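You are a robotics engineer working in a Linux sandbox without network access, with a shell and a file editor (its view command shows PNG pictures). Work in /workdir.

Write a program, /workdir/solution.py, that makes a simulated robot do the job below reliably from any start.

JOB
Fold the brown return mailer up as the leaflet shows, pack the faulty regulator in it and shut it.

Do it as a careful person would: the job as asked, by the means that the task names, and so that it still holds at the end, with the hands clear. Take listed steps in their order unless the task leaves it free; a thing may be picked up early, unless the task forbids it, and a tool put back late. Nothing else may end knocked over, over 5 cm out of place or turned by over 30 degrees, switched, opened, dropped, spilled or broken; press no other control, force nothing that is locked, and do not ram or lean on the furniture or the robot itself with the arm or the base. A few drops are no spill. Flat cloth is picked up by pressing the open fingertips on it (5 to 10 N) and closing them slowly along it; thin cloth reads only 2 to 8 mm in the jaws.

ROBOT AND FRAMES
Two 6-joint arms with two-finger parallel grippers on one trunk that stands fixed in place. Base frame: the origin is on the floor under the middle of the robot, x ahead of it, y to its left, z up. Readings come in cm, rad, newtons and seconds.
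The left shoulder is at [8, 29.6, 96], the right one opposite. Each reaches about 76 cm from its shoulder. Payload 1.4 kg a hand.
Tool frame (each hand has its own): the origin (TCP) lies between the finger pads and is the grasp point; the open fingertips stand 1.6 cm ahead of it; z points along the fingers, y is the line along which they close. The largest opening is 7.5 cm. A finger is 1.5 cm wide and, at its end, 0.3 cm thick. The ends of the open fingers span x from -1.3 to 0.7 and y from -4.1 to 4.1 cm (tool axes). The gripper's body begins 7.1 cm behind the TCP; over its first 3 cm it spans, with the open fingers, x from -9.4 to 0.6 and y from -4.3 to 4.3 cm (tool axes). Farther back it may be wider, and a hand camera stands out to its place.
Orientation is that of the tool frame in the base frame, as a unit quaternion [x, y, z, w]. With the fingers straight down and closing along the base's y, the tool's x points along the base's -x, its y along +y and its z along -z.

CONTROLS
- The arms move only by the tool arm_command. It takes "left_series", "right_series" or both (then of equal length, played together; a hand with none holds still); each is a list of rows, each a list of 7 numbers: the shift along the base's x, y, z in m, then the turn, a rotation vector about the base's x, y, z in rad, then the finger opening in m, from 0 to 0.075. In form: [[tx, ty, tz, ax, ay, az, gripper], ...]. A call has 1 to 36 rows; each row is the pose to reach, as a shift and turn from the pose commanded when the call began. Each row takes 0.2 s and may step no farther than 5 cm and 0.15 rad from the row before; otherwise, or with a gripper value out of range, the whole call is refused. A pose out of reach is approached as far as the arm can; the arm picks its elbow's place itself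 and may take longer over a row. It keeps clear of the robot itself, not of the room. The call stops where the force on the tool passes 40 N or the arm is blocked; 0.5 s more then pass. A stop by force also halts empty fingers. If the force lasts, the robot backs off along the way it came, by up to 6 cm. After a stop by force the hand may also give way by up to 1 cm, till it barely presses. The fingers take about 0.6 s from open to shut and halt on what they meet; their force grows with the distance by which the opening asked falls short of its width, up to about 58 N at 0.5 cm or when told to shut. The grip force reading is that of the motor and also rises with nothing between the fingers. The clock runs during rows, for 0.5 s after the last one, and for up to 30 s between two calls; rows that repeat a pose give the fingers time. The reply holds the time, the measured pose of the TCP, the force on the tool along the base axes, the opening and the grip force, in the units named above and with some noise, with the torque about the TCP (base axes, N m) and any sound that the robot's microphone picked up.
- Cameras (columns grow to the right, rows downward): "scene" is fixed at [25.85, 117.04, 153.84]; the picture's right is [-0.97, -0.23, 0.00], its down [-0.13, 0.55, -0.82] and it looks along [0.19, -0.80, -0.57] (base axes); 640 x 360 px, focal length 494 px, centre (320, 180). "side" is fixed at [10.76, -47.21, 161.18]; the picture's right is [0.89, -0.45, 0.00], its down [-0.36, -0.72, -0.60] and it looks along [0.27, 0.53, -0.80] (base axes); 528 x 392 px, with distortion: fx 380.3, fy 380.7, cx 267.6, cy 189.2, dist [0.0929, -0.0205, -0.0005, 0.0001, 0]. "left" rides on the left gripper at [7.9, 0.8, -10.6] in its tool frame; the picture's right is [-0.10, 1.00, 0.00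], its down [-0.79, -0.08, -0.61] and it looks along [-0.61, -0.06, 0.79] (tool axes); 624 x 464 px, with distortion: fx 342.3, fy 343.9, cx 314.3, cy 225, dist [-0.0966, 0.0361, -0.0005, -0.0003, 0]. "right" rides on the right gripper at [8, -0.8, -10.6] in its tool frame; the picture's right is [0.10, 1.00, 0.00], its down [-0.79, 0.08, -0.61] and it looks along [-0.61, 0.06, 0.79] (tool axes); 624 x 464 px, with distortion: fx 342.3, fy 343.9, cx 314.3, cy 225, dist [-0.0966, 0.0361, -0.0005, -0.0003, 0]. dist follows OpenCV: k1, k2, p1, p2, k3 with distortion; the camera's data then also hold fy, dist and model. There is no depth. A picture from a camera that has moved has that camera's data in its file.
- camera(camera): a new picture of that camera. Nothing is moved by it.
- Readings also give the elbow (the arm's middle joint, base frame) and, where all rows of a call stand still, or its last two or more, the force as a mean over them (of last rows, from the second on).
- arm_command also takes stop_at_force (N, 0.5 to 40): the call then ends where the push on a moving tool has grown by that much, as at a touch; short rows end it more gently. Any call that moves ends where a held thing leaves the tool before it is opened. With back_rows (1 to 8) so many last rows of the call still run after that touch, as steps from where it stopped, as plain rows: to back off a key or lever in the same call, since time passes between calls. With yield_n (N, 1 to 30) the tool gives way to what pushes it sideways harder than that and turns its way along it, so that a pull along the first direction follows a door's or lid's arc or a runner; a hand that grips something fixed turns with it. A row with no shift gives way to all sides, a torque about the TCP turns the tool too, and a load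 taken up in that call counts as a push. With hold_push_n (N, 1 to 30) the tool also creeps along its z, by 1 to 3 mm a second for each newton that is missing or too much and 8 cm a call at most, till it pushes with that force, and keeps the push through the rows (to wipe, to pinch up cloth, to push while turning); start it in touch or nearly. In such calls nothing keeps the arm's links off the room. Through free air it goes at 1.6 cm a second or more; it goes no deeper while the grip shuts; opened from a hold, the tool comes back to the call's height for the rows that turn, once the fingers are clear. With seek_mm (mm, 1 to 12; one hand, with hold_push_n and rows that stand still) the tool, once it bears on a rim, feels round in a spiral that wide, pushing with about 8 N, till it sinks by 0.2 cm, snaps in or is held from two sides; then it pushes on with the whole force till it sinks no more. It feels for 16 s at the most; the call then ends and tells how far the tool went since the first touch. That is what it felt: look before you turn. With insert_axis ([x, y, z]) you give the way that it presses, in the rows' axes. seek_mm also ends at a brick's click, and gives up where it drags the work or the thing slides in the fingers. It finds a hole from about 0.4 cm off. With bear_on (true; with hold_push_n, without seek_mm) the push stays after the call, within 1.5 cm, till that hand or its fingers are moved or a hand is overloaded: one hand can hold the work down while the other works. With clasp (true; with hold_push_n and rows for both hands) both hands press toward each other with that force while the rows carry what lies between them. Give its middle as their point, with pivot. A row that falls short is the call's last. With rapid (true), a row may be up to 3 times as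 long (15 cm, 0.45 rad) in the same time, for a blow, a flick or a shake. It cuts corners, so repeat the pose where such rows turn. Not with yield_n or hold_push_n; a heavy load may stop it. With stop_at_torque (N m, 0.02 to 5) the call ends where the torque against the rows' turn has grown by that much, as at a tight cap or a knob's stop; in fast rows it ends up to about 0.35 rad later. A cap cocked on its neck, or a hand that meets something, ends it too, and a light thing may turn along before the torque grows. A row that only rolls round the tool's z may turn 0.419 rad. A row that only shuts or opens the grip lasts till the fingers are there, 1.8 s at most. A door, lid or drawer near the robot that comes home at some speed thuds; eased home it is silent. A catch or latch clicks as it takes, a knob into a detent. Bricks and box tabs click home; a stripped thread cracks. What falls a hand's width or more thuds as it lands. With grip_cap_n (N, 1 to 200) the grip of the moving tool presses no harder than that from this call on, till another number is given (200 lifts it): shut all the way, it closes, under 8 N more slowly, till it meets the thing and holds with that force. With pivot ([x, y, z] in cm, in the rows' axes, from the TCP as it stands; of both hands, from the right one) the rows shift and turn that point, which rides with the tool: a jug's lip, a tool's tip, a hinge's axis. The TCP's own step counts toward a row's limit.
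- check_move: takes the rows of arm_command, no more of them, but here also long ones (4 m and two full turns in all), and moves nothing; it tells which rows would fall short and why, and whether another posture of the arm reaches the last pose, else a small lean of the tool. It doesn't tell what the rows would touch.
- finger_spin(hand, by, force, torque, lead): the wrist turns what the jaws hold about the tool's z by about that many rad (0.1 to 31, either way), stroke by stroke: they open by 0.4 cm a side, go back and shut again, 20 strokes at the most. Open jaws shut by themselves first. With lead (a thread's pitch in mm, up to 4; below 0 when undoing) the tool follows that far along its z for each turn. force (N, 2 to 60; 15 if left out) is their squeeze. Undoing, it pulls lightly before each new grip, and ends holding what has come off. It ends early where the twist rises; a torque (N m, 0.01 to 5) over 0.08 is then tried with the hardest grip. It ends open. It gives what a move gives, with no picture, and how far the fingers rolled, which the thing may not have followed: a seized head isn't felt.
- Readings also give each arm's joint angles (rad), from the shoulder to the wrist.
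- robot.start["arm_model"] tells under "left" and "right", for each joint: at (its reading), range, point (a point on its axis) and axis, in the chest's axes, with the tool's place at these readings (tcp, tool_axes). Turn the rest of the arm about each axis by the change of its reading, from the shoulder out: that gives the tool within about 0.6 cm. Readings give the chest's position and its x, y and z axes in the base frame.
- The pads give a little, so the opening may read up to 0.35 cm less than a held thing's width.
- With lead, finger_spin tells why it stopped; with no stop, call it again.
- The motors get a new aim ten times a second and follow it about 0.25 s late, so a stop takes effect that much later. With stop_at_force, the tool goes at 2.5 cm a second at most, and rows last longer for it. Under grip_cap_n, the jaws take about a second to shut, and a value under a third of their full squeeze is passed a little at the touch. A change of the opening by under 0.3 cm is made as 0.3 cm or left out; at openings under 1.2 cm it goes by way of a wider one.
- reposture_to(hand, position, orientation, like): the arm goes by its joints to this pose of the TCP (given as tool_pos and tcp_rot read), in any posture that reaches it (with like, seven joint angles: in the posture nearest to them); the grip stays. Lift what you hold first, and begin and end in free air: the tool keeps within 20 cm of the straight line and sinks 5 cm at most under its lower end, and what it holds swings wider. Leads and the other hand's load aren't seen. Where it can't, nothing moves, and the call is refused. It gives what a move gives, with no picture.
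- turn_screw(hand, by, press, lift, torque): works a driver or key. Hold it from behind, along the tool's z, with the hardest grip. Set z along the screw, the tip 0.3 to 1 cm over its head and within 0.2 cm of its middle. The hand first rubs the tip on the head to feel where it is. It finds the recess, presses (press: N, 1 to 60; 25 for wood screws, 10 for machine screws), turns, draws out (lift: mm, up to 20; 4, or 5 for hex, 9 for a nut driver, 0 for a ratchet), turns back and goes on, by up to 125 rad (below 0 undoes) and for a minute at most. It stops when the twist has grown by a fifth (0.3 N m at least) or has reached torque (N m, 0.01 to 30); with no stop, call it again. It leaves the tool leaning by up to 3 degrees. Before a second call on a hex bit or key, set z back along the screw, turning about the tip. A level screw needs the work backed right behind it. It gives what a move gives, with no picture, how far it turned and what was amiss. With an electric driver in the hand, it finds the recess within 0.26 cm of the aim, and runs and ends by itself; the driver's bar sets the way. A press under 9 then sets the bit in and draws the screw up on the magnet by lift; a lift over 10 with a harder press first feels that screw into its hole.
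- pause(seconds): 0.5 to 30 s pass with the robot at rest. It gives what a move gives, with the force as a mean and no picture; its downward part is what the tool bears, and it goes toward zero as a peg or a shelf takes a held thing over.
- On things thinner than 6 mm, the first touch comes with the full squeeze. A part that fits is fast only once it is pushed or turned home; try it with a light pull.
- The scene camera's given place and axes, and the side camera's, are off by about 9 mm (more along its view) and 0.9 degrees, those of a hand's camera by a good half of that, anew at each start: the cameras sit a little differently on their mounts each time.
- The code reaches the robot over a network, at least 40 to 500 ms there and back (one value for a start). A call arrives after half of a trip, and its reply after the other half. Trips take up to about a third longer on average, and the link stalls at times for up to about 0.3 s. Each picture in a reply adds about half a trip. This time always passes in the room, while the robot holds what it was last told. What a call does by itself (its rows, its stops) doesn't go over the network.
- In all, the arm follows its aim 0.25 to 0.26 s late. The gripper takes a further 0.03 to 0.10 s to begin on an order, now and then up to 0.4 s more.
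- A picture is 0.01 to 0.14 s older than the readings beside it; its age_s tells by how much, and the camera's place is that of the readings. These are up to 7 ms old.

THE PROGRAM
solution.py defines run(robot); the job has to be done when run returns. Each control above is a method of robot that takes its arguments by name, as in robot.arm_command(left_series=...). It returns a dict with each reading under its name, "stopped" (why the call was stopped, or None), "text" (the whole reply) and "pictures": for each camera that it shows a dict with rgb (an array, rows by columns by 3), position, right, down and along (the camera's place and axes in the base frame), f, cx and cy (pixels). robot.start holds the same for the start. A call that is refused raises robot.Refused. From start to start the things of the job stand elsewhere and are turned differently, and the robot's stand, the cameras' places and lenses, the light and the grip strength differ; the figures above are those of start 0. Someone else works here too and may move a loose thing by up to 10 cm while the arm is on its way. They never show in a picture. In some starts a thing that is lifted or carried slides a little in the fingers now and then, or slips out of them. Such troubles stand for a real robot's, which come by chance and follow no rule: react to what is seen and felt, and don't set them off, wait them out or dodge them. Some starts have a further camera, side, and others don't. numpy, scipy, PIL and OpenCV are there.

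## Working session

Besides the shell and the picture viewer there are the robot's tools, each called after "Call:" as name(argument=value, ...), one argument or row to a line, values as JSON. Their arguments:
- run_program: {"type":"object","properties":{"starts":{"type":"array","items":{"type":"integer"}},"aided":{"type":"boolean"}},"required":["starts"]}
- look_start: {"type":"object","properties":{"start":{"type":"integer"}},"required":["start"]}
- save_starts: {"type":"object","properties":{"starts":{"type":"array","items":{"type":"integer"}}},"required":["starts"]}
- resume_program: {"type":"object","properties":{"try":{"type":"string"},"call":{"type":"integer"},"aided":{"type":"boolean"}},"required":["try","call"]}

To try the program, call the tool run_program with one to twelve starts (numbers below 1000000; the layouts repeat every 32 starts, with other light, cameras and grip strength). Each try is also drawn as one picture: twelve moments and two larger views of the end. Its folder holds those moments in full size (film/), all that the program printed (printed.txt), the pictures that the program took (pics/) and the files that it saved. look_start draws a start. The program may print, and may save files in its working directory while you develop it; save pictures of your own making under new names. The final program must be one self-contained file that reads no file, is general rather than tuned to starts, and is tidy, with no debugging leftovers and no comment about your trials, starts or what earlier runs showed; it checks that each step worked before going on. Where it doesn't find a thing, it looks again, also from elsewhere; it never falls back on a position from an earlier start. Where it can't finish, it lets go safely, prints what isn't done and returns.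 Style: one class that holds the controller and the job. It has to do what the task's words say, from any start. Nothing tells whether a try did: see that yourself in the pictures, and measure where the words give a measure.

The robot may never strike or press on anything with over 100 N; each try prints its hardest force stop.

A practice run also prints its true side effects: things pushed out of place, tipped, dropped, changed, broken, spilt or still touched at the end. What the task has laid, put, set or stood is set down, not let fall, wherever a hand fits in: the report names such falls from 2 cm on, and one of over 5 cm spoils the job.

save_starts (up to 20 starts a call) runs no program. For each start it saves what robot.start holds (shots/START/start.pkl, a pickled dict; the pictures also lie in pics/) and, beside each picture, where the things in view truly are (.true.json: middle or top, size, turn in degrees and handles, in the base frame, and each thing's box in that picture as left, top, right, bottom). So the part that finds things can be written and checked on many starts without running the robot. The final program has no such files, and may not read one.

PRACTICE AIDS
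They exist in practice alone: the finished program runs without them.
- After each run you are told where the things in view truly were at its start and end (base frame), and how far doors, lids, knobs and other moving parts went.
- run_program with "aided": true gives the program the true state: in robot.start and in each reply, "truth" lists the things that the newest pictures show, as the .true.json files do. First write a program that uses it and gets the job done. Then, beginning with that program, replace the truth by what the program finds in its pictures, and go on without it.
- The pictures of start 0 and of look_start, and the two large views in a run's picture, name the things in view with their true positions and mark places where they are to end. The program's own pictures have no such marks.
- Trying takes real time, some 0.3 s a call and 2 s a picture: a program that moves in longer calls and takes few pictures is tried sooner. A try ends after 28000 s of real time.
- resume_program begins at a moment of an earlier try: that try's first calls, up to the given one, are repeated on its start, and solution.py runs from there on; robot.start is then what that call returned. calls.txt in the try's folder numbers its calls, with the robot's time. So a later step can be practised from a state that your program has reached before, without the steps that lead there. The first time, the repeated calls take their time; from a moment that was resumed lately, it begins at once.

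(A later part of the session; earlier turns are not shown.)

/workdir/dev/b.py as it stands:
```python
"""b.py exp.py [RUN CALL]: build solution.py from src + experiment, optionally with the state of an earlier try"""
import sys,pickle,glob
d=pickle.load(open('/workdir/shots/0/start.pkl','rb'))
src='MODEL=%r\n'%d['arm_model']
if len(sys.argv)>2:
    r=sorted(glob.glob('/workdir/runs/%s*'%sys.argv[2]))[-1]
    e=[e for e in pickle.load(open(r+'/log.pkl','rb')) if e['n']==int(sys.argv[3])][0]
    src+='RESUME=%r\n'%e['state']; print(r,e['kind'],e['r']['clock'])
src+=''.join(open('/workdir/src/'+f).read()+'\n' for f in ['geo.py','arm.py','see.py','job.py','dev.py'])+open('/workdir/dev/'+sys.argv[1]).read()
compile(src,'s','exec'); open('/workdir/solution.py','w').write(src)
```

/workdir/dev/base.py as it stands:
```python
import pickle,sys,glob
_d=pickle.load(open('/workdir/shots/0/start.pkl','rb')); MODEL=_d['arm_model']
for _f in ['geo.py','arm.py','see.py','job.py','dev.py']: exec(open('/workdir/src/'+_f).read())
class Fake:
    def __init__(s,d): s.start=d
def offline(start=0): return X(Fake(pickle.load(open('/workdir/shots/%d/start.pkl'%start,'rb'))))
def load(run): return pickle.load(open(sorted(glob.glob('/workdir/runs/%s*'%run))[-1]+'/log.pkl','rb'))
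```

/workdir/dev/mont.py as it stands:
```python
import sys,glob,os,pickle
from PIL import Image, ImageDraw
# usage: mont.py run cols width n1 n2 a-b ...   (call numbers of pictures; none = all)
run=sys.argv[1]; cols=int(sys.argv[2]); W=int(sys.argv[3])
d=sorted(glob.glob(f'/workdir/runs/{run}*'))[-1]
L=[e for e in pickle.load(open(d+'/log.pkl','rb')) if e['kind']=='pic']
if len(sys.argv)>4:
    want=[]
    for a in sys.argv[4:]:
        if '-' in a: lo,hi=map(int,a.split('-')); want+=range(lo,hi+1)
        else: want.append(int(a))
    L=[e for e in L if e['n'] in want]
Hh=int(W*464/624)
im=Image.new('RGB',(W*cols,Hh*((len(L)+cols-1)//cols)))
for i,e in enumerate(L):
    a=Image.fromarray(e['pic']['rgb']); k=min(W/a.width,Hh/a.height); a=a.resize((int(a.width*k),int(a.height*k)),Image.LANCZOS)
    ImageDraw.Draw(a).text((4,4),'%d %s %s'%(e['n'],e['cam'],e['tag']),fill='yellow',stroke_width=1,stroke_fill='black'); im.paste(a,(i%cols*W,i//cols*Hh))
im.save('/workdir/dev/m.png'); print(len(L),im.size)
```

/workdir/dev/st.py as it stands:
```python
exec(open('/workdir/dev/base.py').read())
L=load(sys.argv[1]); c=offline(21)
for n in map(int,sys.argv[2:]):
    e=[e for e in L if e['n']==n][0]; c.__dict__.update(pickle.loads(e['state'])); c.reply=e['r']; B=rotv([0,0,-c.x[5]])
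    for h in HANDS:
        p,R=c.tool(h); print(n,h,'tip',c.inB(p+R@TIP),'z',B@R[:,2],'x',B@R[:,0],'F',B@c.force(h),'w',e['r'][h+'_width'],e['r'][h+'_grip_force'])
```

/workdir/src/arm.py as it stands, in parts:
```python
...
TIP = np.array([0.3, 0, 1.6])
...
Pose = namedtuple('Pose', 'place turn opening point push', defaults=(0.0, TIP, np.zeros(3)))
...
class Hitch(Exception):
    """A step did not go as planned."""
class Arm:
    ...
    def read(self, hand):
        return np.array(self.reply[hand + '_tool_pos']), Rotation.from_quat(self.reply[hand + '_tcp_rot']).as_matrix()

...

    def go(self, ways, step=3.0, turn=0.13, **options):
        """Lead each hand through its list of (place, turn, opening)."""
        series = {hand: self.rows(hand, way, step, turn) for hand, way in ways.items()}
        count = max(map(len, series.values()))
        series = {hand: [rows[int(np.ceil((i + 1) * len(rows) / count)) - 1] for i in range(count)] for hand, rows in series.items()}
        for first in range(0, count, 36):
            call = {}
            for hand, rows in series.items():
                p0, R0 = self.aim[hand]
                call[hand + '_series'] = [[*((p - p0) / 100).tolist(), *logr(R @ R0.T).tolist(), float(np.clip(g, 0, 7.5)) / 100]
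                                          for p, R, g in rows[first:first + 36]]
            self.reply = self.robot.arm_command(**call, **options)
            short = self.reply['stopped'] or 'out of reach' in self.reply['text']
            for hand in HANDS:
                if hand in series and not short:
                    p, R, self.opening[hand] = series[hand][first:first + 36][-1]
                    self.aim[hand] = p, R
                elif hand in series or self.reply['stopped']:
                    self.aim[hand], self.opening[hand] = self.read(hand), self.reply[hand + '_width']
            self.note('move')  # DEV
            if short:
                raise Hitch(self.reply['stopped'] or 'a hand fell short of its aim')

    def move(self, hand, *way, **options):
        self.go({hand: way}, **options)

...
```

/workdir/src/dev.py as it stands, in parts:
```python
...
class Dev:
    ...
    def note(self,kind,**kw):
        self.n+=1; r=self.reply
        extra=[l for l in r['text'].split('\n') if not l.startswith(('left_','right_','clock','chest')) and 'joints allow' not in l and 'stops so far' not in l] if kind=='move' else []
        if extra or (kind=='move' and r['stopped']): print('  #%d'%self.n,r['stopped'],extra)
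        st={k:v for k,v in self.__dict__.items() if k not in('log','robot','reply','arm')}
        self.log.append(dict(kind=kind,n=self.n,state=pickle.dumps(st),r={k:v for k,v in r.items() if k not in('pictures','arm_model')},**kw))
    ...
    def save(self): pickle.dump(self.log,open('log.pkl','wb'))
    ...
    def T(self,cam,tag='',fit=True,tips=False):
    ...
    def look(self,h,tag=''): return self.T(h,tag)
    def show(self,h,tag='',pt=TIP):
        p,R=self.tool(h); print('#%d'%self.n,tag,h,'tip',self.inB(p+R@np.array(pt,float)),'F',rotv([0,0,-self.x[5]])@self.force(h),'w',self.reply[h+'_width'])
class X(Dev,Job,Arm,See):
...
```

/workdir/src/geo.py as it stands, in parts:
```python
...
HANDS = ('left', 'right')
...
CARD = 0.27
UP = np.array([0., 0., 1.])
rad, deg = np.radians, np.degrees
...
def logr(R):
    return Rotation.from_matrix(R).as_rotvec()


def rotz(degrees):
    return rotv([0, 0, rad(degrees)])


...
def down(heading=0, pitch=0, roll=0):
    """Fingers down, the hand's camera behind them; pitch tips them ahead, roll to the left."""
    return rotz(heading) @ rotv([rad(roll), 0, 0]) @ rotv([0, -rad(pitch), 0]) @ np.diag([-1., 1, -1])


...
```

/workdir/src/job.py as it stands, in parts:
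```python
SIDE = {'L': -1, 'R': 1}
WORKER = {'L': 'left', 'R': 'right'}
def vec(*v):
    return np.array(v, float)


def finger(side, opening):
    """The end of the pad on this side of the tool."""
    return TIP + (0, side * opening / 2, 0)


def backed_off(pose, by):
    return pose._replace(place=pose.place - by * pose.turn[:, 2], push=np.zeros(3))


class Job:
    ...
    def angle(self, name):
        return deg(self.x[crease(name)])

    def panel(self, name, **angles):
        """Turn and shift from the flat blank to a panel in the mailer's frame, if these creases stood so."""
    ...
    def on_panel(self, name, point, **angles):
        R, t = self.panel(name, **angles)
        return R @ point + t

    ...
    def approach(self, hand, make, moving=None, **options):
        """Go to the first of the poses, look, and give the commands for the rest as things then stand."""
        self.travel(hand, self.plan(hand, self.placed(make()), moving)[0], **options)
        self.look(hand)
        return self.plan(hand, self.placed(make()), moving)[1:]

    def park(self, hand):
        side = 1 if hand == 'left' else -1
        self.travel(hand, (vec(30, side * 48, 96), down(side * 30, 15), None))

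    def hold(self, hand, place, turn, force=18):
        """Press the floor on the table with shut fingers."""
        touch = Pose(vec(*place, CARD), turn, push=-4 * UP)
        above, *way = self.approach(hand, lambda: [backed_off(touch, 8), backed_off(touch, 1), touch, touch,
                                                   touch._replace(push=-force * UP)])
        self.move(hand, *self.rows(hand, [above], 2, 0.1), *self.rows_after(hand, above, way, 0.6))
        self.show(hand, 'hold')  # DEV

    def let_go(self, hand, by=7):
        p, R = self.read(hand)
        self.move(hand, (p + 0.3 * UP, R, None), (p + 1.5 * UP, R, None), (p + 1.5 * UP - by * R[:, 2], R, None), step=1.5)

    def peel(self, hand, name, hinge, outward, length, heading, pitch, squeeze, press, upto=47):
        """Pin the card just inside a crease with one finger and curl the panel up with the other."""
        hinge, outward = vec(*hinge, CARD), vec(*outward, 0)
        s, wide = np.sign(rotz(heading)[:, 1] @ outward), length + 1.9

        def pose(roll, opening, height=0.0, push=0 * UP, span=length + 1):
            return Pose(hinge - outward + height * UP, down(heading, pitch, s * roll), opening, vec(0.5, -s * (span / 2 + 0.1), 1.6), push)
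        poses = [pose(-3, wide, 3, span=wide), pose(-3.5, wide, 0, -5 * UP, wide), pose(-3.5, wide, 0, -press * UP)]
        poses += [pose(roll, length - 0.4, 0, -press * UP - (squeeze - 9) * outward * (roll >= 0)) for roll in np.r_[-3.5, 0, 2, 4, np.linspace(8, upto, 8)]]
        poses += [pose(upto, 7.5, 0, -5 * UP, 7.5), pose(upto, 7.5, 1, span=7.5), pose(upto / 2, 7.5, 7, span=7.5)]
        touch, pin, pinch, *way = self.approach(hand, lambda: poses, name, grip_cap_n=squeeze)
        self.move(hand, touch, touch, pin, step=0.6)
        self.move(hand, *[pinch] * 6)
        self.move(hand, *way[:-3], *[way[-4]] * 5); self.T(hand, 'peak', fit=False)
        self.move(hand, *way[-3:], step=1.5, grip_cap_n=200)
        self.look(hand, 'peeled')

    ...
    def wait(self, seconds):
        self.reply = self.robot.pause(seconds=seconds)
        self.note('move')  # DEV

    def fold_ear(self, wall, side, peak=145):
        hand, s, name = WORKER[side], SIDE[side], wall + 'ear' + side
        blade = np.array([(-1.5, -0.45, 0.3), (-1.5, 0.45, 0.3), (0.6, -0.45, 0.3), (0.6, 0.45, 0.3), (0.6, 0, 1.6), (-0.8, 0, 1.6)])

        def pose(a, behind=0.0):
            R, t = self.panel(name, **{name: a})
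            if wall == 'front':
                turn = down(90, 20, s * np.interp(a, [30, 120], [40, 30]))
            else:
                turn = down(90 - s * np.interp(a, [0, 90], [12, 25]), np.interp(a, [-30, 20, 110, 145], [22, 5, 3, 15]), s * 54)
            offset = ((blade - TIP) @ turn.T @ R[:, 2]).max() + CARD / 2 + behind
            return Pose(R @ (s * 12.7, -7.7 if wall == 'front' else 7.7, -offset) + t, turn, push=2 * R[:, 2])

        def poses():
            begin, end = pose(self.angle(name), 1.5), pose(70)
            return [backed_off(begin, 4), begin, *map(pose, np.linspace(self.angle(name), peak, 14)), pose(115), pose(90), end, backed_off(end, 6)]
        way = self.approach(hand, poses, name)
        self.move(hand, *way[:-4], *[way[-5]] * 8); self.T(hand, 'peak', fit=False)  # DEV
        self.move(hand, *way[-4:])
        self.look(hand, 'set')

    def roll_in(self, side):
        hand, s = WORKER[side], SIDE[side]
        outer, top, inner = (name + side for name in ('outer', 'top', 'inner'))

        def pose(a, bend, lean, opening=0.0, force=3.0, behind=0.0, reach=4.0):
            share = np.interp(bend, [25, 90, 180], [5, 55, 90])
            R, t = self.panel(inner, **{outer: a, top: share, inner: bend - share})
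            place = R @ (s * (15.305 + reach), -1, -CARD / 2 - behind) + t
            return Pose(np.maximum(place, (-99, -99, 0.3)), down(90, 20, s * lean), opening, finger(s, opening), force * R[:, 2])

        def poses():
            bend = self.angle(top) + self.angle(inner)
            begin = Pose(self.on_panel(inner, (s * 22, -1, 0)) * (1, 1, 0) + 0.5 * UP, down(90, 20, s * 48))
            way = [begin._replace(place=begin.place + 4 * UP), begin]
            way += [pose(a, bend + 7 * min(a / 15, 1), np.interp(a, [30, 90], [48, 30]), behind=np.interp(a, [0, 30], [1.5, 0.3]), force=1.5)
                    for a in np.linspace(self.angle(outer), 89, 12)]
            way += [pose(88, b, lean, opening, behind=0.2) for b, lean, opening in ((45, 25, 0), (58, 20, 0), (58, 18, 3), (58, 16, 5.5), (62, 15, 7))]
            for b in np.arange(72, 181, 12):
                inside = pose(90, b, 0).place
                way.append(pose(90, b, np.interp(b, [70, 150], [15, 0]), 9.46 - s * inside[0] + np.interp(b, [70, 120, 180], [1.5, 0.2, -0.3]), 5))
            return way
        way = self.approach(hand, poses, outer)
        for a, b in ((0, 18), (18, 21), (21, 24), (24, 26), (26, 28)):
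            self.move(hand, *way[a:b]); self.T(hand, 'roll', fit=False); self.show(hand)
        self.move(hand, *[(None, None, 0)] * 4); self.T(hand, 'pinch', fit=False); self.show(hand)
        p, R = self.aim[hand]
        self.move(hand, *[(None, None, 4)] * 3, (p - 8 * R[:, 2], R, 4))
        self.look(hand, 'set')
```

```bash
cd /workdir && python3 - <<'E'
import re
s=open('src/arm.py').read()
a=s.index("    def go(self"); b=s.index("    def move(self")
s=s[:a]+'''    def go(self, ways, step=3.0, turn=0.13, carrying=False, **options):
        """Lead each hand through its list of (place, turn, opening); card that slips off a finger is no reason to stop."""
        series = {hand: self.rows(hand, way, step, turn) for hand, way in ways.items()}
        count = max(map(len, series.values()))
        series = {hand: [rows[int(np.ceil((i + 1) * len(rows) / count)) - 1] for i in range(count)] for hand, rows in series.items()}
        for first in range(0, count, 36):
            call = {}
            for hand, rows in series.items():
                p0, R0 = self.aim[hand]
                call[hand + '_series'] = [[*((p - p0) / 100).tolist(), *logr(R @ R0.T).tolist(), float(np.clip(g, 0, 7.5)) / 100]
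                                          for p, R, g in rows[first:first + 36]]
            self.reply = self.robot.arm_command(**call, **options)
            stopped = self.reply['stopped'] or ''
            short = stopped or 'out of reach' in self.reply['text']
            wanted = {hand: series[hand][first:] if hand in series else [(*self.aim[hand], self.opening[hand])] for hand in HANDS}
            for hand in HANDS:
                if hand in series and not short:
                    p, R, self.opening[hand] = wanted[hand][:36][-1]
                    self.aim[hand] = p, R
                elif hand in series or stopped:
                    self.aim[hand], self.opening[hand] = self.read(hand), self.reply[hand + '_width']
            self.note('move')  # DEV
            if 'left the tool' in stopped and not carrying:
                row = int(re.search(r'row (\\d+)', stopped)[1])
                return self.go({hand: way[row:] or way[-1:] for hand, way in wanted.items()}, step + 0.1, turn + 0.005, **options)
            if short:
                raise Hitch(stopped or 'a hand fell short of its aim')

'''+s[b:]
open('src/arm.py','w').write(s)
g=open('src/geo.py').read()
if 'import re' not in g: open('src/geo.py','w').write('import re\n'+g)
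s=open('src/job.py').read()
a=s.index("    def fold_ear(self"); b=s.index("    def roll_in(self")
s=s[:a]+'''    def fold_ear(self, wall, side, peak=152, stay=6):
        hand, s, name = WORKER[side], SIDE[side], wall + 'ear' + side
        blade = np.array([(-1.5, -0.45, 0.3), (-1.5, 0.45, 0.3), (0.6, -0.45, 0.3), (0.6, 0.45, 0.3), (0.6, 0, 1.6), (-0.8, 0, 1.6)])

        def pose(a, behind=0.0):
            R, t = self.panel(name, **{name: a})
            if wall == 'front':
                turn = down(90, 20, s * np.interp(a, [30, 120], [40, 30]))
            else:
                turn = down(90 - s * np.interp(a, [0, 90], [0, 25]), np.interp(a, [-30, 20, 110, 145], [5, 5, 3, 15]), s * 54)
            offset = ((blade - TIP) @ turn.T @ R[:, 2]).max() + CARD / 2 + behind
            return Pose(R @ (s * 12.7, -7.7 if wall == 'front' else 7.7, -offset) + t, turn, push=2 * R[:, 2])

        def poses():
            rest = self.angle(name)
            begin, end = pose(rest, 1.5), pose(70)
            if wall == 'back':
                begin = pose(rest)._replace(place=self.on_panel(name, (s * 14.1, 7.7, 0)) + (-1.5 * s, 2, 0))
                begin = [backed_off(begin, 4), begin]
                rest = max(rest, 0)
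            else:
                begin = [backed_off(begin, 4), begin]
            return [*begin, *map(pose, np.linspace(rest, peak, 14)), pose(115), pose(90), end, backed_off(end, 6)]
        way = self.approach(hand, poses, name)
        self.move(hand, *way[:-4]); self.wait(stay); self.T(hand, 'peak', fit=False)  # DEV
        self.move(hand, *way[-4:])
        self.look(hand, 'set')

'''+s[b:]
open('src/job.py','w').write(s)
s=open('src/dev.py').read()
s=s.replace("if extra or (kind=='move' and r['stopped']): print('  #%d'%self.n,r['stopped'],extra)","if extra: print('  #%d'%self.n,[l[:110] for l in extra])")
open('src/dev.py','w').write(s)
E
cat > dev/h1.py <<'E'
def run(robot):
    c=X(robot)
    try:
        c.fold_ear('back','R'); c.T('scene')
        c.roll_in('R'); c.T('scene')
    except Hitch as e: print('HITCH',e)
    finally: c.save()
E
python3 dev/b.py h1.py 036 109
```

```text
/workdir/runs/036_start21 pic 263.0
```

Call:
resume_program(
  try="036_start21",
  call=109,
  aided=true,
)

```text
start 21: the program ran to its end; ended at 301 s after 27 calls; force stops 0; side effects: rp mailer is still touched; rp mailer right inner is still touched; picture: runs/037_start21/film.png
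truly, at the start (base frame, cm): brown return mailer middle [44.0, 16.5, 74.1], turned -2.0 degrees; faulty regulator middle [47.3, -27.8, 76.0], turned 5.0 degrees; brown return mailer inside top [44.0, 16.9, 74.3], turned -2.0 degrees; brown return mailer left front ear middle [32.3, 8.6, 74.1], turned to -0.0 degrees (shut 90.0, open 0.0); brown return mailer front wall middle [43.8, 8.2, 74.1], turned to 0.0 degrees (shut 90.0, open 0.0); brown return mailer left lid wing middle [34.3, 33.3, 74.1], turned to 0.0 degrees (shut 90.0, open 0.0); regulator tray middle [46.9, -27.8, 74.7], turned 5.0 degrees; brown return mailer left outer wall middle [32.0, 16.8, 74.1], turned to -0.0 degrees (shut 90.0, open 0.0); brown return mailer left wall top middle [29.0, 16.9, 74.1], turned to 0.0 degrees (shut 90.0, open 0.0); brown return mailer tuck flap middle [44.6, 40.7, 74.1], turned to -0.0 degrees (shut 90.0, open 0.0); brown return mailer left inner wall middle [26.1, 17.0, 74.1], turned to 0.0 degrees (shut 90.0, open 0.0); brown return mailer left back ear middle [32.8, 25.0, 74.1], turned to 0.0 degrees (shut 90.0, open 0.0); brown return mailer right front ear middle [55.2, 8.0, 74.1], turned to -0.0 degrees (shut 90.0, open 0.0); brown return mailer lid middle [44.4, 32.9, 74.1], turned to -0.0 degrees (shut 90.0, open 0.0); brown return mailer back wall middle [44.2, 24.8, 74.1], turned to -0.0 degrees (shut 90.0, open 0.0); brown return mailer right outer wall middle [56.0, 16.2, 74.1], turned to -0.0 degrees (shut 90.0, open 0.0)
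truly, at the end (base frame, cm): brown return mailer middle [44.0, 17.1, 74.1], turned -90.0 degrees; faulty regulator middle [47.3, -27.8, 76.0], turned 5.0 degrees; brown return mailer inside top [44.4, 17.1, 74.3], turned -90.0 degrees; brown return mailer right inner wall middle [44.0, 5.1, 82.0], turned to 16.4 degrees (shut 90.0, open 0.0); brown return mailer right front ear middle [40.2, 7.7, 77.1], turned to 80.3 degrees (shut 90.0, open 0.0); brown return mailer right wall top middle [44.0, 5.0, 79.1], turned to 16.5 degrees (shut 90.0, open 0.0); brown return mailer front wall middle [37.8, 17.1, 76.7], turned to 77.8 degrees (shut 90.0, open 0.0); brown return mailer back wall middle [50.2, 17.2, 76.8], turned to 79.3 degrees (shut 90.0, open 0.0); brown return mailer left front ear middle [40.2, 26.7, 77.1], turned to 77.6 degrees (shut 90.0, open 0.0); brown return mailer right outer wall middle [44.0, 6.5, 76.4], turned to 59.4 degrees (shut 90.0, open 0.0); brown return mailer left outer wall middle [44.0, 29.1, 74.2], turned to 0.1 degrees (shut 90.0, open 0.0); brown return mailer right back ear middle [47.7, 8.1, 77.1], turned to 89.0 degrees (shut 90.0, open 0.0); brown return mailer left back ear middle [51.4, 28.3, 76.4], turned to -31.5 degrees (shut 90.0, open 0.0); brown return mailer left wall top middle [44.0, 32.1, 74.2], turned to -0.5 degrees (shut 90.0, open 0.0); brown return mailer right lid wing middle [51.8, 7.0, 84.9], turned to 0.4 degrees (shut 90.0, open 0.0); brown return mailer lid middle [51.7, 17.2, 84.7], turned to -0.8 degrees (shut 90.0, open 0.0)
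truly, parts that move: brown return mailer left front ear turns from 90 (shut) to 0 (open) degrees: -0 at the start, -76.6 to 142.8 on the way, 77.6 at the end; brown return mailer front wall turns from 90 (shut) to 0 (open) degrees: 0 at the start, 0 to 160.2 on the way, 77.8 at the end; brown return mailer left lid wing turns from 90 (shut) to 0 (open) degrees: 0 at the start, 0 to 0.3 on the way, 0.3 at the end; brown return mailer left outer wall turns from 90 (shut) to 0 (open) degrees: -0 at the start, -0.2 to 0.8 on the way, 0.1 at the end; brown return mailer left wall top turns from 90 (shut) to 0 (open) degrees: 0 at the start, -0.8 to 4 on the way, -0.5 at the end; brown return mailer tuck flap turns from 90 (shut) to 0 (open) degrees: -0 at the start, -0 to 17.7 on the way, 17.7 at the end; brown return mailer left inner wall turns from 90 (shut) to 0 (open) degrees: 0 at the start, -0.1 to 35 on the way, 11.9 at the end; brown return mailer left back ear turns from 90 (shut) to 0 (open) degrees: 0 at the start, -32 to 0 on the way, -31.5 at the end
#111  r (44.0 17.2 -90)  n65 0.2
#114 peak r (44.0 17.2 -90) back 79 backearR 151 
#116 set r (44.0 17.2 -90) backearR 89 n95 0.1
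#117  s (44.0 17.2 -90)  
#119  r (44.0 17.2 -90)  n119 0.2
#121 roll r (44.0 17.2 -90) outerR 60 topR 7 innerR 17 frontearR 83 
#121  right tip [ 9.04 -1.28  7.16] F [ 2.7 -2.1 -1.8] w 7.04
#123 roll r (44.0 17.2 -90) outerR 67 
#123  right tip [ 8.65 -1.64  4.45] F [ 4.6 -2.9  1.4] w 5.46
#125 roll r (44.0 17.2 -90) outerR 58 topR 12 innerR 26 
#125  right tip [10.31 -1.71  2.93] F [ 6.7 -3.3  7.5] w 4.01
  #126 ['stopped in row 2 (right hand): the held thing left the tool; the commanded pose is now the measured one']
#128 roll r (44.0 17.1 -90) front 77 outerR 66 innerR 18 
#128  right tip [10.44 -1.69  3.05] F [ 0.9 -0.7 24.8] w 2.42
  #129 ['stopped in row 2 (right hand): the held thing left the tool; the commanded pose is now the measured one']
#131 roll r (44.0 17.1 -90) outerR 88 topR 0 innerR 5 frontearR 89 
#131  right tip [ 9.66 -1.67  2.73] F [-2.9 -1.1 33.9] w 0.56
#133 pinch r (44.0 17.1 -90) front 76 outerR 90 innerR 3 
#133  right tip [ 9.66 -1.67  2.73] F [-1.  -1.4 33.3] w 0.5
#135 set r (44.0 17.1 -90) front 78 outerR 59 topR 16 innerR 16 frontearR 80 n84 0.2
#136  s (44.0 17.1 -90)
```

```bash
cd /workdir && ls runs/037_start21 runs/037_start21/film | head -30; python3 dev/mont.py 037 3 420 114 119 121 123 125 131; grep -n "roll" runs/029_start21/printed.txt | head
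```

```text
runs/037_start21:
calls.txt
film
film.png
log.pkl
pics
printed.txt
solution.py

runs/037_start21/film:
00_91s.png
01_110s.png
02_131s.png
03_154s.png
04_173s.png
05_195s.png
06_208s.png
07_233s.png
08_261s.png
09_280s.png
10_295s.png
11_301s.png
6 (1260, 624)
22:#132 roll right [ 44.6   16.9   74.1  -92.29   0.  ] front 64 back 54 topL 3 innerL 17 frontearL 71 backearL 45 outerR 84 topR 10 innerR 21 frontearR 86 backearR 86 
24:#134 roll right [ 44.6   16.9   74.1  -92.29   0.  ] front 64 back 55 topL 3 innerL 17 frontearL 71 backearL 45 outerR 95 topR 21 innerR 40 frontearR 102 backearR 100 
26:#136 roll right [ 44.6   16.9   74.1  -92.29   0.  ] front 64 back 56 topL 3 innerL 17 frontearL 71 backearL 45 outerR 94 topR 6 innerR 80 frontearR 98 backearR 96 
28:#138 roll right [ 44.6   16.9   74.1  -92.29   0.  ] front 64 back 57 topL 3 innerL 17 frontearL 71 backearL 45 outerR 94 topR 6 innerR 87 frontearR 98 backearR 96 
30:#140 roll right [ 44.6   16.9   74.1  -92.29   0.  ] front 64 back 58 topL 3 innerL 17 frontearL 71 backearL 45 outerR 93 topR 4 innerR 94 frontearR 97 backearR 96 
```

View /workdir/dev/m.png

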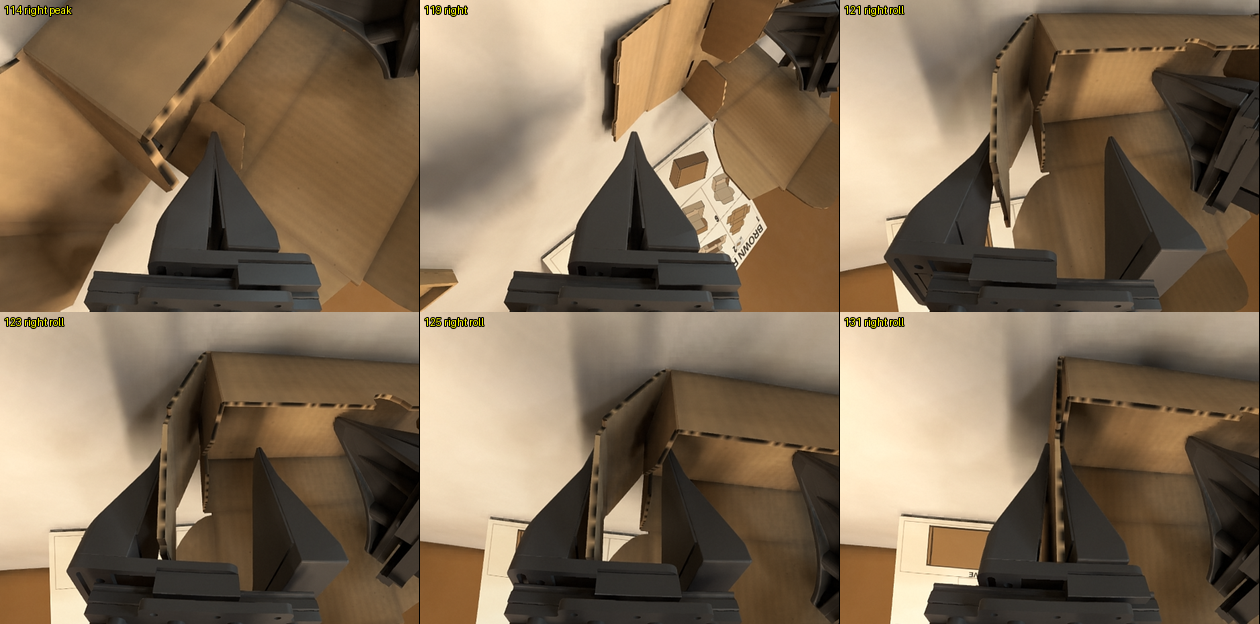

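```bash
cd /workdir && python3 - <<'E'
s=open('src/job.py').read()
a=s.index("    def roll_in(self")
s=s[:a]+'''    def roll_in(self, side):
        hand, s = WORKER[side], SIDE[side]
        outer, top, inner = (name + side for name in ('outer', 'top', 'inner'))

        def pose(a, bend, opening=0.0, force=3.0, behind=0.0, reach=3.0):
            R, t = self.panel(inner, **{outer: a, top: max(bend - 20, 0) / 2, inner: bend - max(bend - 20, 0) / 2})
            place = R @ (s * (15.305 + reach), -1.3, -CARD / 2 - behind) + t
            lean = np.interp(a + bend, [50, 110, 180, 225], [48, 22, 18, 0])
            return Pose(np.maximum(place, (-99, -99, 0.3)), down(90, 24, s * lean), opening, finger(s, opening), force * R[:, 2])

        def poses():
            bend = self.angle(top) + self.angle(inner)
            begin = Pose(self.on_panel(inner, (s * 22, -1.3, 0)) * (1, 1, 0) + 0.5 * UP, down(90, 24, s * 48))
            way = [begin._replace(place=begin.place + 4 * UP), begin]
            way += [pose(a, bend + 7 * min(a / 15, 1), np.interp(a, [50, 90], [0, 3]), 1.5, np.interp(a, [0, 30], [1.5, 0.3]), np.interp(a, [20, 60], [4, 3]))
                    for a in np.linspace(self.angle(outer), 90, 16)]
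            way += [pose(90, b, np.interp(b, [20, 60], [3, 4.2]), 4, 0.2, np.interp(b, [90, 135], [3, 3.8])) for b in np.linspace(35, 135, 11)]
            low = way[-1].place[2]
            return way + [Pose(vec(s * (9.5 - opening / 2), -1.3, low), down(90, 24, 0), opening) for opening in (3.6, 3, 2.4, 1.8, 1.2)]
        way = self.approach(hand, poses, outer)
        for a, b in ((0, 17), (17, 21), (21, 24), (24, 26), (26, 28), (28, 31), (31, 33)):
            self.move(hand, *way[a:b]); self.T(hand, 'roll', fit=False); self.show(hand)
        self.move(hand, *[(None, None, 0)] * 4); self.T(hand, 'pinch', fit=False); self.show(hand)
        p, R = self.aim[hand]
        self.move(hand, *[(None, None, 4)] * 3, (p - 8 * R[:, 2], R, 4))
        self.look(hand, 'set')
'''
open('src/job.py','w').write(s)
E
cat > dev/h2.py <<'E'
def run(robot):
    c=X(robot)
    try:
        c.roll_in('R'); c.T('scene')
    except Hitch as e: print('HITCH',e)
    finally: c.save()
E
python3 dev/b.py h2.py 037 117
```

```text
/workdir/runs/037_start21 pic 279.5
```

Call:
resume_program(
  try="037_start21",
  call=117,
  aided=true,
)

```text
start 21: the program ran to its end; ended at 300 s after 21 calls; force stops 0; side effects: rp mailer is still touched; picture: runs/038_start21/film.png
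truly, at the start (base frame, cm): brown return mailer middle [44.0, 16.5, 74.1], turned -2.0 degrees; faulty regulator middle [47.3, -27.8, 76.0], turned 5.0 degrees; brown return mailer inside top [44.0, 16.9, 74.3], turned -2.0 degrees; brown return mailer left front ear middle [32.3, 8.6, 74.1], turned to -0.0 degrees (shut 90.0, open 0.0); brown return mailer front wall middle [43.8, 8.2, 74.1], turned to 0.0 degrees (shut 90.0, open 0.0); brown return mailer left lid wing middle [34.3, 33.3, 74.1], turned to 0.0 degrees (shut 90.0, open 0.0); regulator tray middle [46.9, -27.8, 74.7], turned 5.0 degrees; brown return mailer left outer wall middle [32.0, 16.8, 74.1], turned to -0.0 degrees (shut 90.0, open 0.0); brown return mailer left wall top middle [29.0, 16.9, 74.1], turned to 0.0 degrees (shut 90.0, open 0.0); brown return mailer tuck flap middle [44.6, 40.7, 74.1], turned to -0.0 degrees (shut 90.0, open 0.0); brown return mailer left inner wall middle [26.1, 17.0, 74.1], turned to 0.0 degrees (shut 90.0, open 0.0); brown return mailer left back ear middle [32.8, 25.0, 74.1], turned to 0.0 degrees (shut 90.0, open 0.0); brown return mailer right front ear middle [55.2, 8.0, 74.1], turned to -0.0 degrees (shut 90.0, open 0.0); brown return mailer lid middle [44.4, 32.9, 74.1], turned to -0.0 degrees (shut 90.0, open 0.0); brown return mailer back wall middle [44.2, 24.8, 74.1], turned to -0.0 degrees (shut 90.0, open 0.0); brown return mailer right outer wall middle [56.0, 16.2, 74.1], turned to -0.0 degrees (shut 90.0, open 0.0)
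truly, at the end (base frame, cm): brown return mailer middle [44.0, 17.2, 74.1], turned -90.0 degrees; faulty regulator middle [47.3, -27.8, 76.0], turned 5.0 degrees; brown return mailer inside top [44.4, 17.2, 74.3], turned -90.0 degrees; brown return mailer front wall middle [38.0, 17.2, 76.7], turned to 82.5 degrees (shut 90.0, open 0.0); brown return mailer left front ear middle [40.4, 26.7, 77.0], turned to 77.7 degrees (shut 90.0, open 0.0); brown return mailer back wall middle [50.1, 17.1, 76.8], turned to 81.0 degrees (shut 90.0, open 0.0); brown return mailer right inner wall middle [44.0, 6.6, 80.4], turned to 71.1 degrees (shut 90.0, open 0.0); brown return mailer right front ear middle [40.4, 7.8, 77.0], turned to 80.8 degrees (shut 90.0, open 0.0); brown return mailer left outer wall middle [44.0, 29.2, 74.2], turned to 0.1 degrees (shut 90.0, open 0.0); brown return mailer right wall top middle [44.0, 4.4, 78.6], turned to 25.1 degrees (shut 90.0, open 0.0); brown return mailer right outer wall middle [44.0, 6.2, 76.2], turned to 51.5 degrees (shut 90.0, open 0.0); brown return mailer left back ear middle [51.3, 28.2, 76.4], turned to -31.6 degrees (shut 90.0, open 0.0); brown return mailer left wall top middle [44.0, 32.1, 74.2], turned to -0.5 degrees (shut 90.0, open 0.0); brown return mailer lid middle [51.4, 17.1, 84.8], turned to -0.8 degrees (shut 90.0, open 0.0); brown return mailer right back ear middle [47.6, 8.0, 77.0], turned to 86.8 degrees (shut 90.0, open 0.0); brown return mailer right lid wing middle [51.4, 7.0, 84.9], turned to 0.4 degrees (shut 90.0, open 0.0)
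truly, parts that move: brown return mailer left front ear turns from 90 (shut) to 0 (open) degrees: -0 at the start, -0 to 77.7 on the way, 77.7 at the end; brown return mailer front wall turns from 90 (shut) to 0 (open) degrees: 0 at the start, 0 to 82.5 on the way, 82.5 at the end; brown return mailer left lid wing turns from 90 (shut) to 0 (open) degrees: 0 at the start, 0 to 0.3 on the way, 0.3 at the end; brown return mailer left outer wall turns from 90 (shut) to 0 (open) degrees: -0 at the start, -0 to 0.1 on the way, 0.1 at the end; brown return mailer left wall top turns from 90 (shut) to 0 (open) degrees: 0 at the start, -0.5 to 0 on the way, -0.5 at the end; brown return mailer tuck flap turns from 90 (shut) to 0 (open) degrees: -0 at the start, -0 to -0 on the way, -0 at the end; brown return mailer left inner wall turns from 90 (shut) to 0 (open) degrees: 0 at the start, 0 to 0 on the way, 0 at the end; brown return mailer left back ear turns from 90 (shut) to 0 (open) degrees: 0 at the start, -32 to 0 on the way, -31.6 at the end
#119  r (44.0 17.2 -90)  n112 0.2
#121 roll r (44.0 17.2 -90) outerR 85 topR 8 innerR 26 frontearR 88 
#121  right tip [ 9.7  -1.21  8.84] F [ 5.5 -4.5  1.3] w 2.96
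#123 roll r (44.0 17.2 -90) outerR 90 topR 17 innerR 46 frontearR 90 
#123  right tip [ 7.95 -1.25  7.22] F [ 4.5 -4.6  4. ] w 4.03
#125 roll r (44.0 17.2 -90) innerR 79 
#125  right tip [ 7.68 -1.23  5.47] F [ 3.5 -3.1  1.9] w 4.03
#127 roll r (44.0 17.2 -90) innerR 105 
#127  right tip [ 8.09 -1.26  4.4 ] F [ 6.  -4.8  2.6] w 4.03
#129 roll r (44.0 17.2 -90) topR 16 innerR 124 
#129  right tip [ 8.43 -1.17  3.33] F [ 5.4 -4.3  3. ] w 4.03
#131 roll r (44.0 17.2 -90) innerR 129 
#131  right tip [ 8.29 -1.04  3.53] F [-0.2 -1.   2.3] w 2.5
#133 roll r (44.0 17.2 -90) topR 43 innerR 124 
#133  right tip [ 8.74 -1.06  3.53] F [-5.3  3.5  2.3] w 1.3
#135 pinch r (44.0 17.2 -90) topR 55 
#135  right tip [ 8.93 -1.12  3.46] F [-3.   2.2  0.3] w 0.82
#137 set r (44.0 17.2 -90) back 81 outerR 52 topR 25 innerR 71 frontearR 81 backearR 87 n60 0.2
#138  s (44.0 17.2 -90)
```

```bash
cd /workdir
python3 - <<'E'
s=open('src/job.py').read()
s=s.replace("s, wide = np.sign(rotz(heading)[:, 1] @ outward), length + 1.9","s, wide = np.sign(rotz(heading)[:, 1] @ outward), min(length + 1.9, 7.5)")
s=s.replace("for a, b in ((0, 17), (17, 21), (21, 24), (24, 26), (26, 28), (28, 31), (31, 33)):\n            self.move(hand, *way[a:b]); self.T(hand, 'roll', fit=False); self.show(hand)","for a, b in ((0, 21), (21, 24), (24, 28), (28, 33)):\n            self.move(hand, *way[a:b]); self.T(hand, 'roll', fit=False)")
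open('src/job.py','w').write(s)
E
cat > dev/h2.py <<'E'
def run(robot):
    c=X(robot)
    try:
        c.peel('left','topL',(-14.63,-1),(-1,0),5.87,90,20,11,25,35)
        c.peel('left','topR',(14.63,-1),(1,0),5.87,90,20,11,25,35)
        c.park('left'); c.hold('right',(3,0),down(135,25,0))
        c.fold_ear('front','L'); c.fold_ear('back','L')
        c.let_go('right'); c.park('right'); c.park('left'); c.hold('left',(-2,0),down(90,15,-25))
        c.fold_ear('front','R'); c.fold_ear('back','R')
        c.roll_in('R'); c.T('scene')
    except Hitch as e: print('HITCH',e)
    finally: c.save()
E
python3 dev/b.py h2.py 036 63
```

```text
/workdir/runs/036_start21 pic 153.7
```

Call:
resume_program(
  try="036_start21",
  call=63,
  aided=true,
)

```text
start 21: the program ran to its end; ended at 311 s after 69 calls; force stops 0; side effects: rp mailer is still touched; picture: runs/039_start21/film.png
truly, at the start (base frame, cm): brown return mailer middle [44.0, 16.5, 74.1], turned -2.0 degrees; faulty regulator middle [47.3, -27.8, 76.0], turned 5.0 degrees; brown return mailer inside top [44.0, 16.9, 74.3], turned -2.0 degrees; brown return mailer left front ear middle [32.3, 8.6, 74.1], turned to -0.0 degrees (shut 90.0, open 0.0); brown return mailer front wall middle [43.8, 8.2, 74.1], turned to 0.0 degrees (shut 90.0, open 0.0); brown return mailer left lid wing middle [34.3, 33.3, 74.1], turned to 0.0 degrees (shut 90.0, open 0.0); regulator tray middle [46.9, -27.8, 74.7], turned 5.0 degrees; brown return mailer left outer wall middle [32.0, 16.8, 74.1], turned to -0.0 degrees (shut 90.0, open 0.0); brown return mailer left wall top middle [29.0, 16.9, 74.1], turned to 0.0 degrees (shut 90.0, open 0.0); brown return mailer tuck flap middle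 [44.6, 40.7, 74.1], turned to -0.0 degrees (shut 90.0, open 0.0); brown return mailer left inner wall middle [26.1, 17.0, 74.1], turned to 0.0 degrees (shut 90.0, open 0.0); brown return mailer left back ear middle [32.8, 25.0, 74.1], turned to 0.0 degrees (shut 90.0, open 0.0); brown return mailer right front ear middle [55.2, 8.0, 74.1], turned to -0.0 degrees (shut 90.0, open 0.0); brown return mailer lid middle [44.4, 32.9, 74.1], turned to -0.0 degrees (shut 90.0, open 0.0); brown return mailer back wall middle [44.2, 24.8, 74.1], turned to -0.0 degrees (shut 90.0, open 0.0); brown return mailer right outer wall middle [56.0, 16.2, 74.1], turned to -0.0 degrees (shut 90.0, open 0.0)
truly, at the end (base frame, cm): brown return mailer middle [44.3, 18.1, 74.1], turned -91.0 degrees; faulty regulator middle [47.3, -27.8, 76.0], turned 5.0 degrees; brown return mailer inside top [44.7, 18.1, 74.3], turned -91.0 degrees; brown return mailer front wall middle [38.1, 18.2, 76.7], turned to 78.2 degrees (shut 90.0, open 0.0); brown return mailer left front ear middle [40.7, 27.3, 77.1], turned to 86.9 degrees (shut 90.0, open 0.0); brown return mailer right inner wall middle [44.1, 6.5, 81.0], turned to 62.3 degrees (shut 90.0, open 0.0); brown return mailer left back ear middle [48.5, 27.1, 77.3], turned to 87.9 degrees (shut 90.0, open 0.0); brown return mailer back wall middle [50.8, 18.0, 76.7], turned to 72.1 degrees (shut 90.0, open 0.0); brown return mailer right front ear middle [40.4, 9.2, 77.1], turned to 91.1 degrees (shut 90.0, open 0.0); brown return mailer left outer wall middle [44.5, 30.1, 74.2], turned to 0.0 degrees (shut 90.0, open 0.0); brown return mailer right wall top middle [44.1, 5.2, 78.5], turned to 11.3 degrees (shut 90.0, open 0.0); brown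 return mailer right outer wall middle [44.1, 7.1, 76.2], turned to 50.0 degrees (shut 90.0, open 0.0); brown return mailer left wall top middle [44.6, 33.1, 74.2], turned to 0.9 degrees (shut 90.0, open 0.0); brown return mailer right back ear middle [48.2, 8.9, 77.3], turned to 85.4 degrees (shut 90.0, open 0.0); brown return mailer lid middle [53.3, 18.0, 84.4], turned to -0.4 degrees (shut 90.0, open 0.0); brown return mailer right lid wing middle [53.2, 7.8, 84.5], turned to 0.4 degrees (shut 90.0, open 0.0)
truly, parts that move: brown return mailer left front ear turns from 90 (shut) to 0 (open) degrees: -0 at the start, -76.6 to 148.2 on the way, 86.9 at the end; brown return mailer front wall turns from 90 (shut) to 0 (open) degrees: 0 at the start, 0 to 160.2 on the way, 78.2 at the end; brown return mailer left lid wing turns from 90 (shut) to 0 (open) degrees: 0 at the start, 0 to 0.3 on the way, 0.3 at the end; brown return mailer left outer wall turns from 90 (shut) to 0 (open) degrees: -0 at the start, -0.1 to 0.8 on the way, 0 at the end; brown return mailer left wall top turns from 90 (shut) to 0 (open) degrees: 0 at the start, -0.2 to 1.1 on the way, 0.9 at the end; brown return mailer tuck flap turns from 90 (shut) to 0 (open) degrees: -0 at the start, -0 to 17.7 on the way, 17.7 at the end; brown return mailer left inner wall turns from 90 (shut) to 0 (open) degrees: 0 at the start, -0.1 to 9 on the way, 9 at the end; brown return mailer left back ear turns from 90 (shut) to 0 (open) degrees: 0 at the start, -31.5 to 149.6 on the way, 87.9 at the end
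#65  l (43.4 17.3 -90)  n75 0.4
#69 peak l (43.5 17.4 -89) innerL 9 
#71 peeled l (43.5 17.4 -89)  n59 0.1
#73  l (43.5 17.4 -89)  n52 0.4
#77 peak l (43.8 17.9 -91) innerR 12 
#79 peeled l (43.9 18.3 -92)  n43 0.4
#82  r (43.9 18.3 -92)  n164 0.2
#83 hold right tip [ 3.46 -0.65  0.  ] F [ 0.85 -1.58 24.9 ] w 0.0
#85  l (43.9 18.3 -92)  n105 0.4
#88 peak l (43.9 18.3 -92) front 82 frontearL 148 
#90 set l (43.9 18.4 -92) frontearL 87 n135 0.1
   plan left backearL tilt 17 margin 0.13 gap 0.9 15 20
#92  l (43.9 18.4 -92)  n50 0.3
   plan left backearL tilt 17 margin 0.14 gap 0.9 15 20
#95 peak l (43.9 18.4 -92) back 79 backearL 150 
#97 set l (44.0 18.4 -92) backearL 88 n119 0.3
#102  l (44.0 18.4 -92)  n193 0.1
#103 hold left tip [-2.15 -0.56  0.11] F [-5.93 -3.81 23.3 ] w 0.0
#105  r (44.2 18.2 -92)  n102 0.1
#108 peak r (44.3 18.2 -91) front 78 frontearR 155 
#110 set r (44.3 18.2 -91) frontearR 91 n119 0.1
#112  r (44.3 18.2 -91)  n63 0.2
#115 peak r (44.3 18.2 -91) back 70 backearR 146 
#117 set r (44.3 18.1 -91) backearR 85 n107 0.1
#119  r (44.3 18.1 -91)  n113 0.1
#121 roll r (44.3 18.1 -91) outerR 92 topR 21 innerR 37 frontearR 99 backearR 96 
#123 roll r (44.3 18.1 -91) topR 28 innerR 64 frontearR 93 
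#125 roll r (44.3 18.1 -91) outerR 90 topR 25 innerR 104 frontearR 91 backearR 91 
#127 roll r (44.3 18.1 -91) topR 22 innerR 114 
#129 pinch r (44.3 18.1 -91)  
#129  right tip [ 8.02 -1.08  3.78] F [-3.94  2.02  3.1 ] w 2.77
#131 set r (44.3 18.1 -91) back 72 outerR 50 topR 11 innerR 62 backearR 85 n101 0.2
#132  s (44.3 18.1 -91)
```

```bash
cd /workdir && python3 dev/st.py 036 66 67 68 | grep left; python3 dev/st.py 039 66 67 68 74 75 76| grep left;  python3 dev/mont.py 039 3 420 69 125 129
```

```text
66 left tip [-17.72  -1.74  -0.2 ] z [ 0.04  0.31 -0.95] x [ 0.02 -0.95 -0.31] F [ 1.48 -2.31 27.3 ] w 7.12 0.0
67 left tip [-17.64  -1.61  -0.11] z [ 0.04  0.32 -0.95] x [ 0.02 -0.95 -0.32] F [-0.61 -1.5  26.3 ] w 6.2 8.3
68 left tip [-16.79  -1.74   1.55] z [-0.53  0.44 -0.73] x [-0.21 -0.9  -0.39] F [-1.69  1.91 12.2 ] w 4.73 2.4
66 left tip [-17.43  -1.78  -0.2 ] z [ 0.03  0.31 -0.95] x [ 0.02 -0.95 -0.31] F [ 2.69 -1.72 28.4 ] w 7.46 0.0
67 left tip [-17.4   -1.79  -0.17] z [ 0.03  0.32 -0.95] x [ 0.01 -0.95 -0.32] F [ 0.09 -2.2  27.7 ] w 6.86 6.8
68 left tip [-16.33  -1.71   1.74] z [-0.53  0.44 -0.73] x [-0.21 -0.9  -0.39] F [-2.19  1.61 12.6 ] w 5.3 0.0
74 left tip [17.38 -1.25 -0.08] z [-0.04  0.32 -0.95] x [-0.01 -0.95 -0.32] F [-5.25 -2.7  27.6 ] w 7.44 0.0
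75 left tip [17.52 -1.27 -0.16] z [-0.04  0.32 -0.95] x [-0.01 -0.95 -0.32] F [-0.8   0.01 24.7 ] w 6.74 6.6
76 left tip [16.1  -1.57  1.59] z [ 0.56  0.37 -0.74] x [ 0.21 -0.93 -0.31] F [ 3.93  1.63 13.5 ] w 5.36 0.1
3 (1260, 312)
```

View /workdir/dev/m.png

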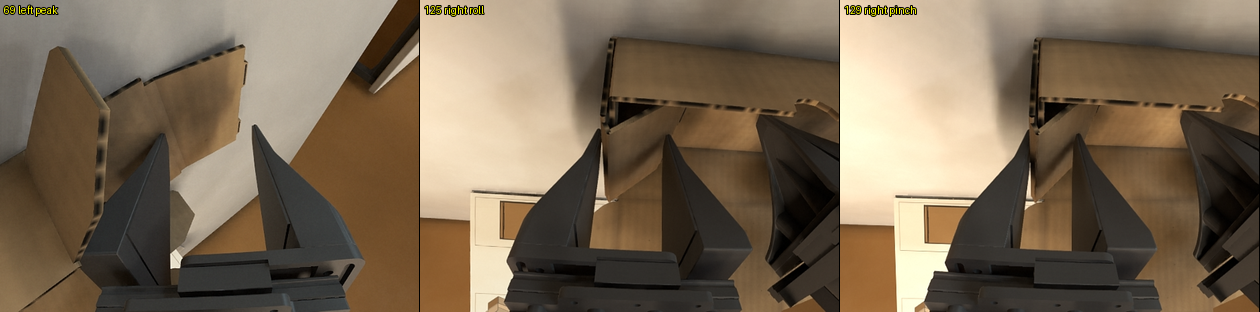

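```bash
cd /workdir
python3 - <<'E'
s=open('src/job.py').read()
a=s.index("    def roll_in(self")
s=s[:a]+'''    def square_walls(self, side):
        """Draw both ears of one side down on the floor till the walls that carry them stay upright."""
        hand, s = WORKER[side], SIDE[side]

        def on_ear(wall, reach, **angles):
            y = 5.645 + np.interp(reach, [2.7, 5.1], [5.055, 3.655])
            return self.on_panel(wall + 'ear' + side, (s * (9 + reach), y if wall == 'back' else -y, 0), **angles)

        def poses():
            reach = {wall: min(np.arange(2.2, 4.6, 0.1), key=lambda r: abs(abs(on_ear(wall, r)[1]) - 3.5)) for wall in ('front', 'back')}
            way = []
            for share in np.linspace(0, 1, 8):
                front, back = (on_ear(wall, reach[wall], **{wall: self.angle(wall) + share * (95 - self.angle(wall))}) for wall in reach)
                x, y, z = back - front
                turn = down(90 + s * 90 - deg(np.arctan2(x, y)), 5, -s * deg(np.arctan2(z, y)))
                way.append(Pose((front + back) / 2, turn, np.linalg.norm(back - front) - 0.3, vec(0, 0, 1.6), -10 * UP))
            return [backed_off(way[0], 5), backed_off(way[0], 1), way[0], *way, backed_off(way[-1], 1.5), backed_off(way[-1], 6)]
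        way = self.approach(hand, poses, 'floor')
        self.move(hand, *way[:2], step=1); self.T(hand, 'touch', fit=False)
        self.move(hand, *way[2:-2], step=1); self.T(hand, 'down', fit=False); self.show(hand)
        self.wait(15); self.T(hand, 'held', fit=False)
        self.move(hand, *way[-2:])
        self.look(hand, 'set')

'''+s[a:]
open('src/job.py','w').write(s)
E
cat > dev/h2.py <<'E'
def run(robot):
    c=X(robot)
    try:
        c.park('right'); c.let_go('left'); c.square_walls('L'); c.T('scene')
        c.hold('left',(-2,0),down(90,15,-25))
        c.roll_in('R'); c.T('scene')
    except Hitch as e: print('HITCH',e)
    finally: c.save()
E
python3 dev/b.py h2.py 039 117
```

```text
/workdir/runs/039_start21 pic 293.8
```

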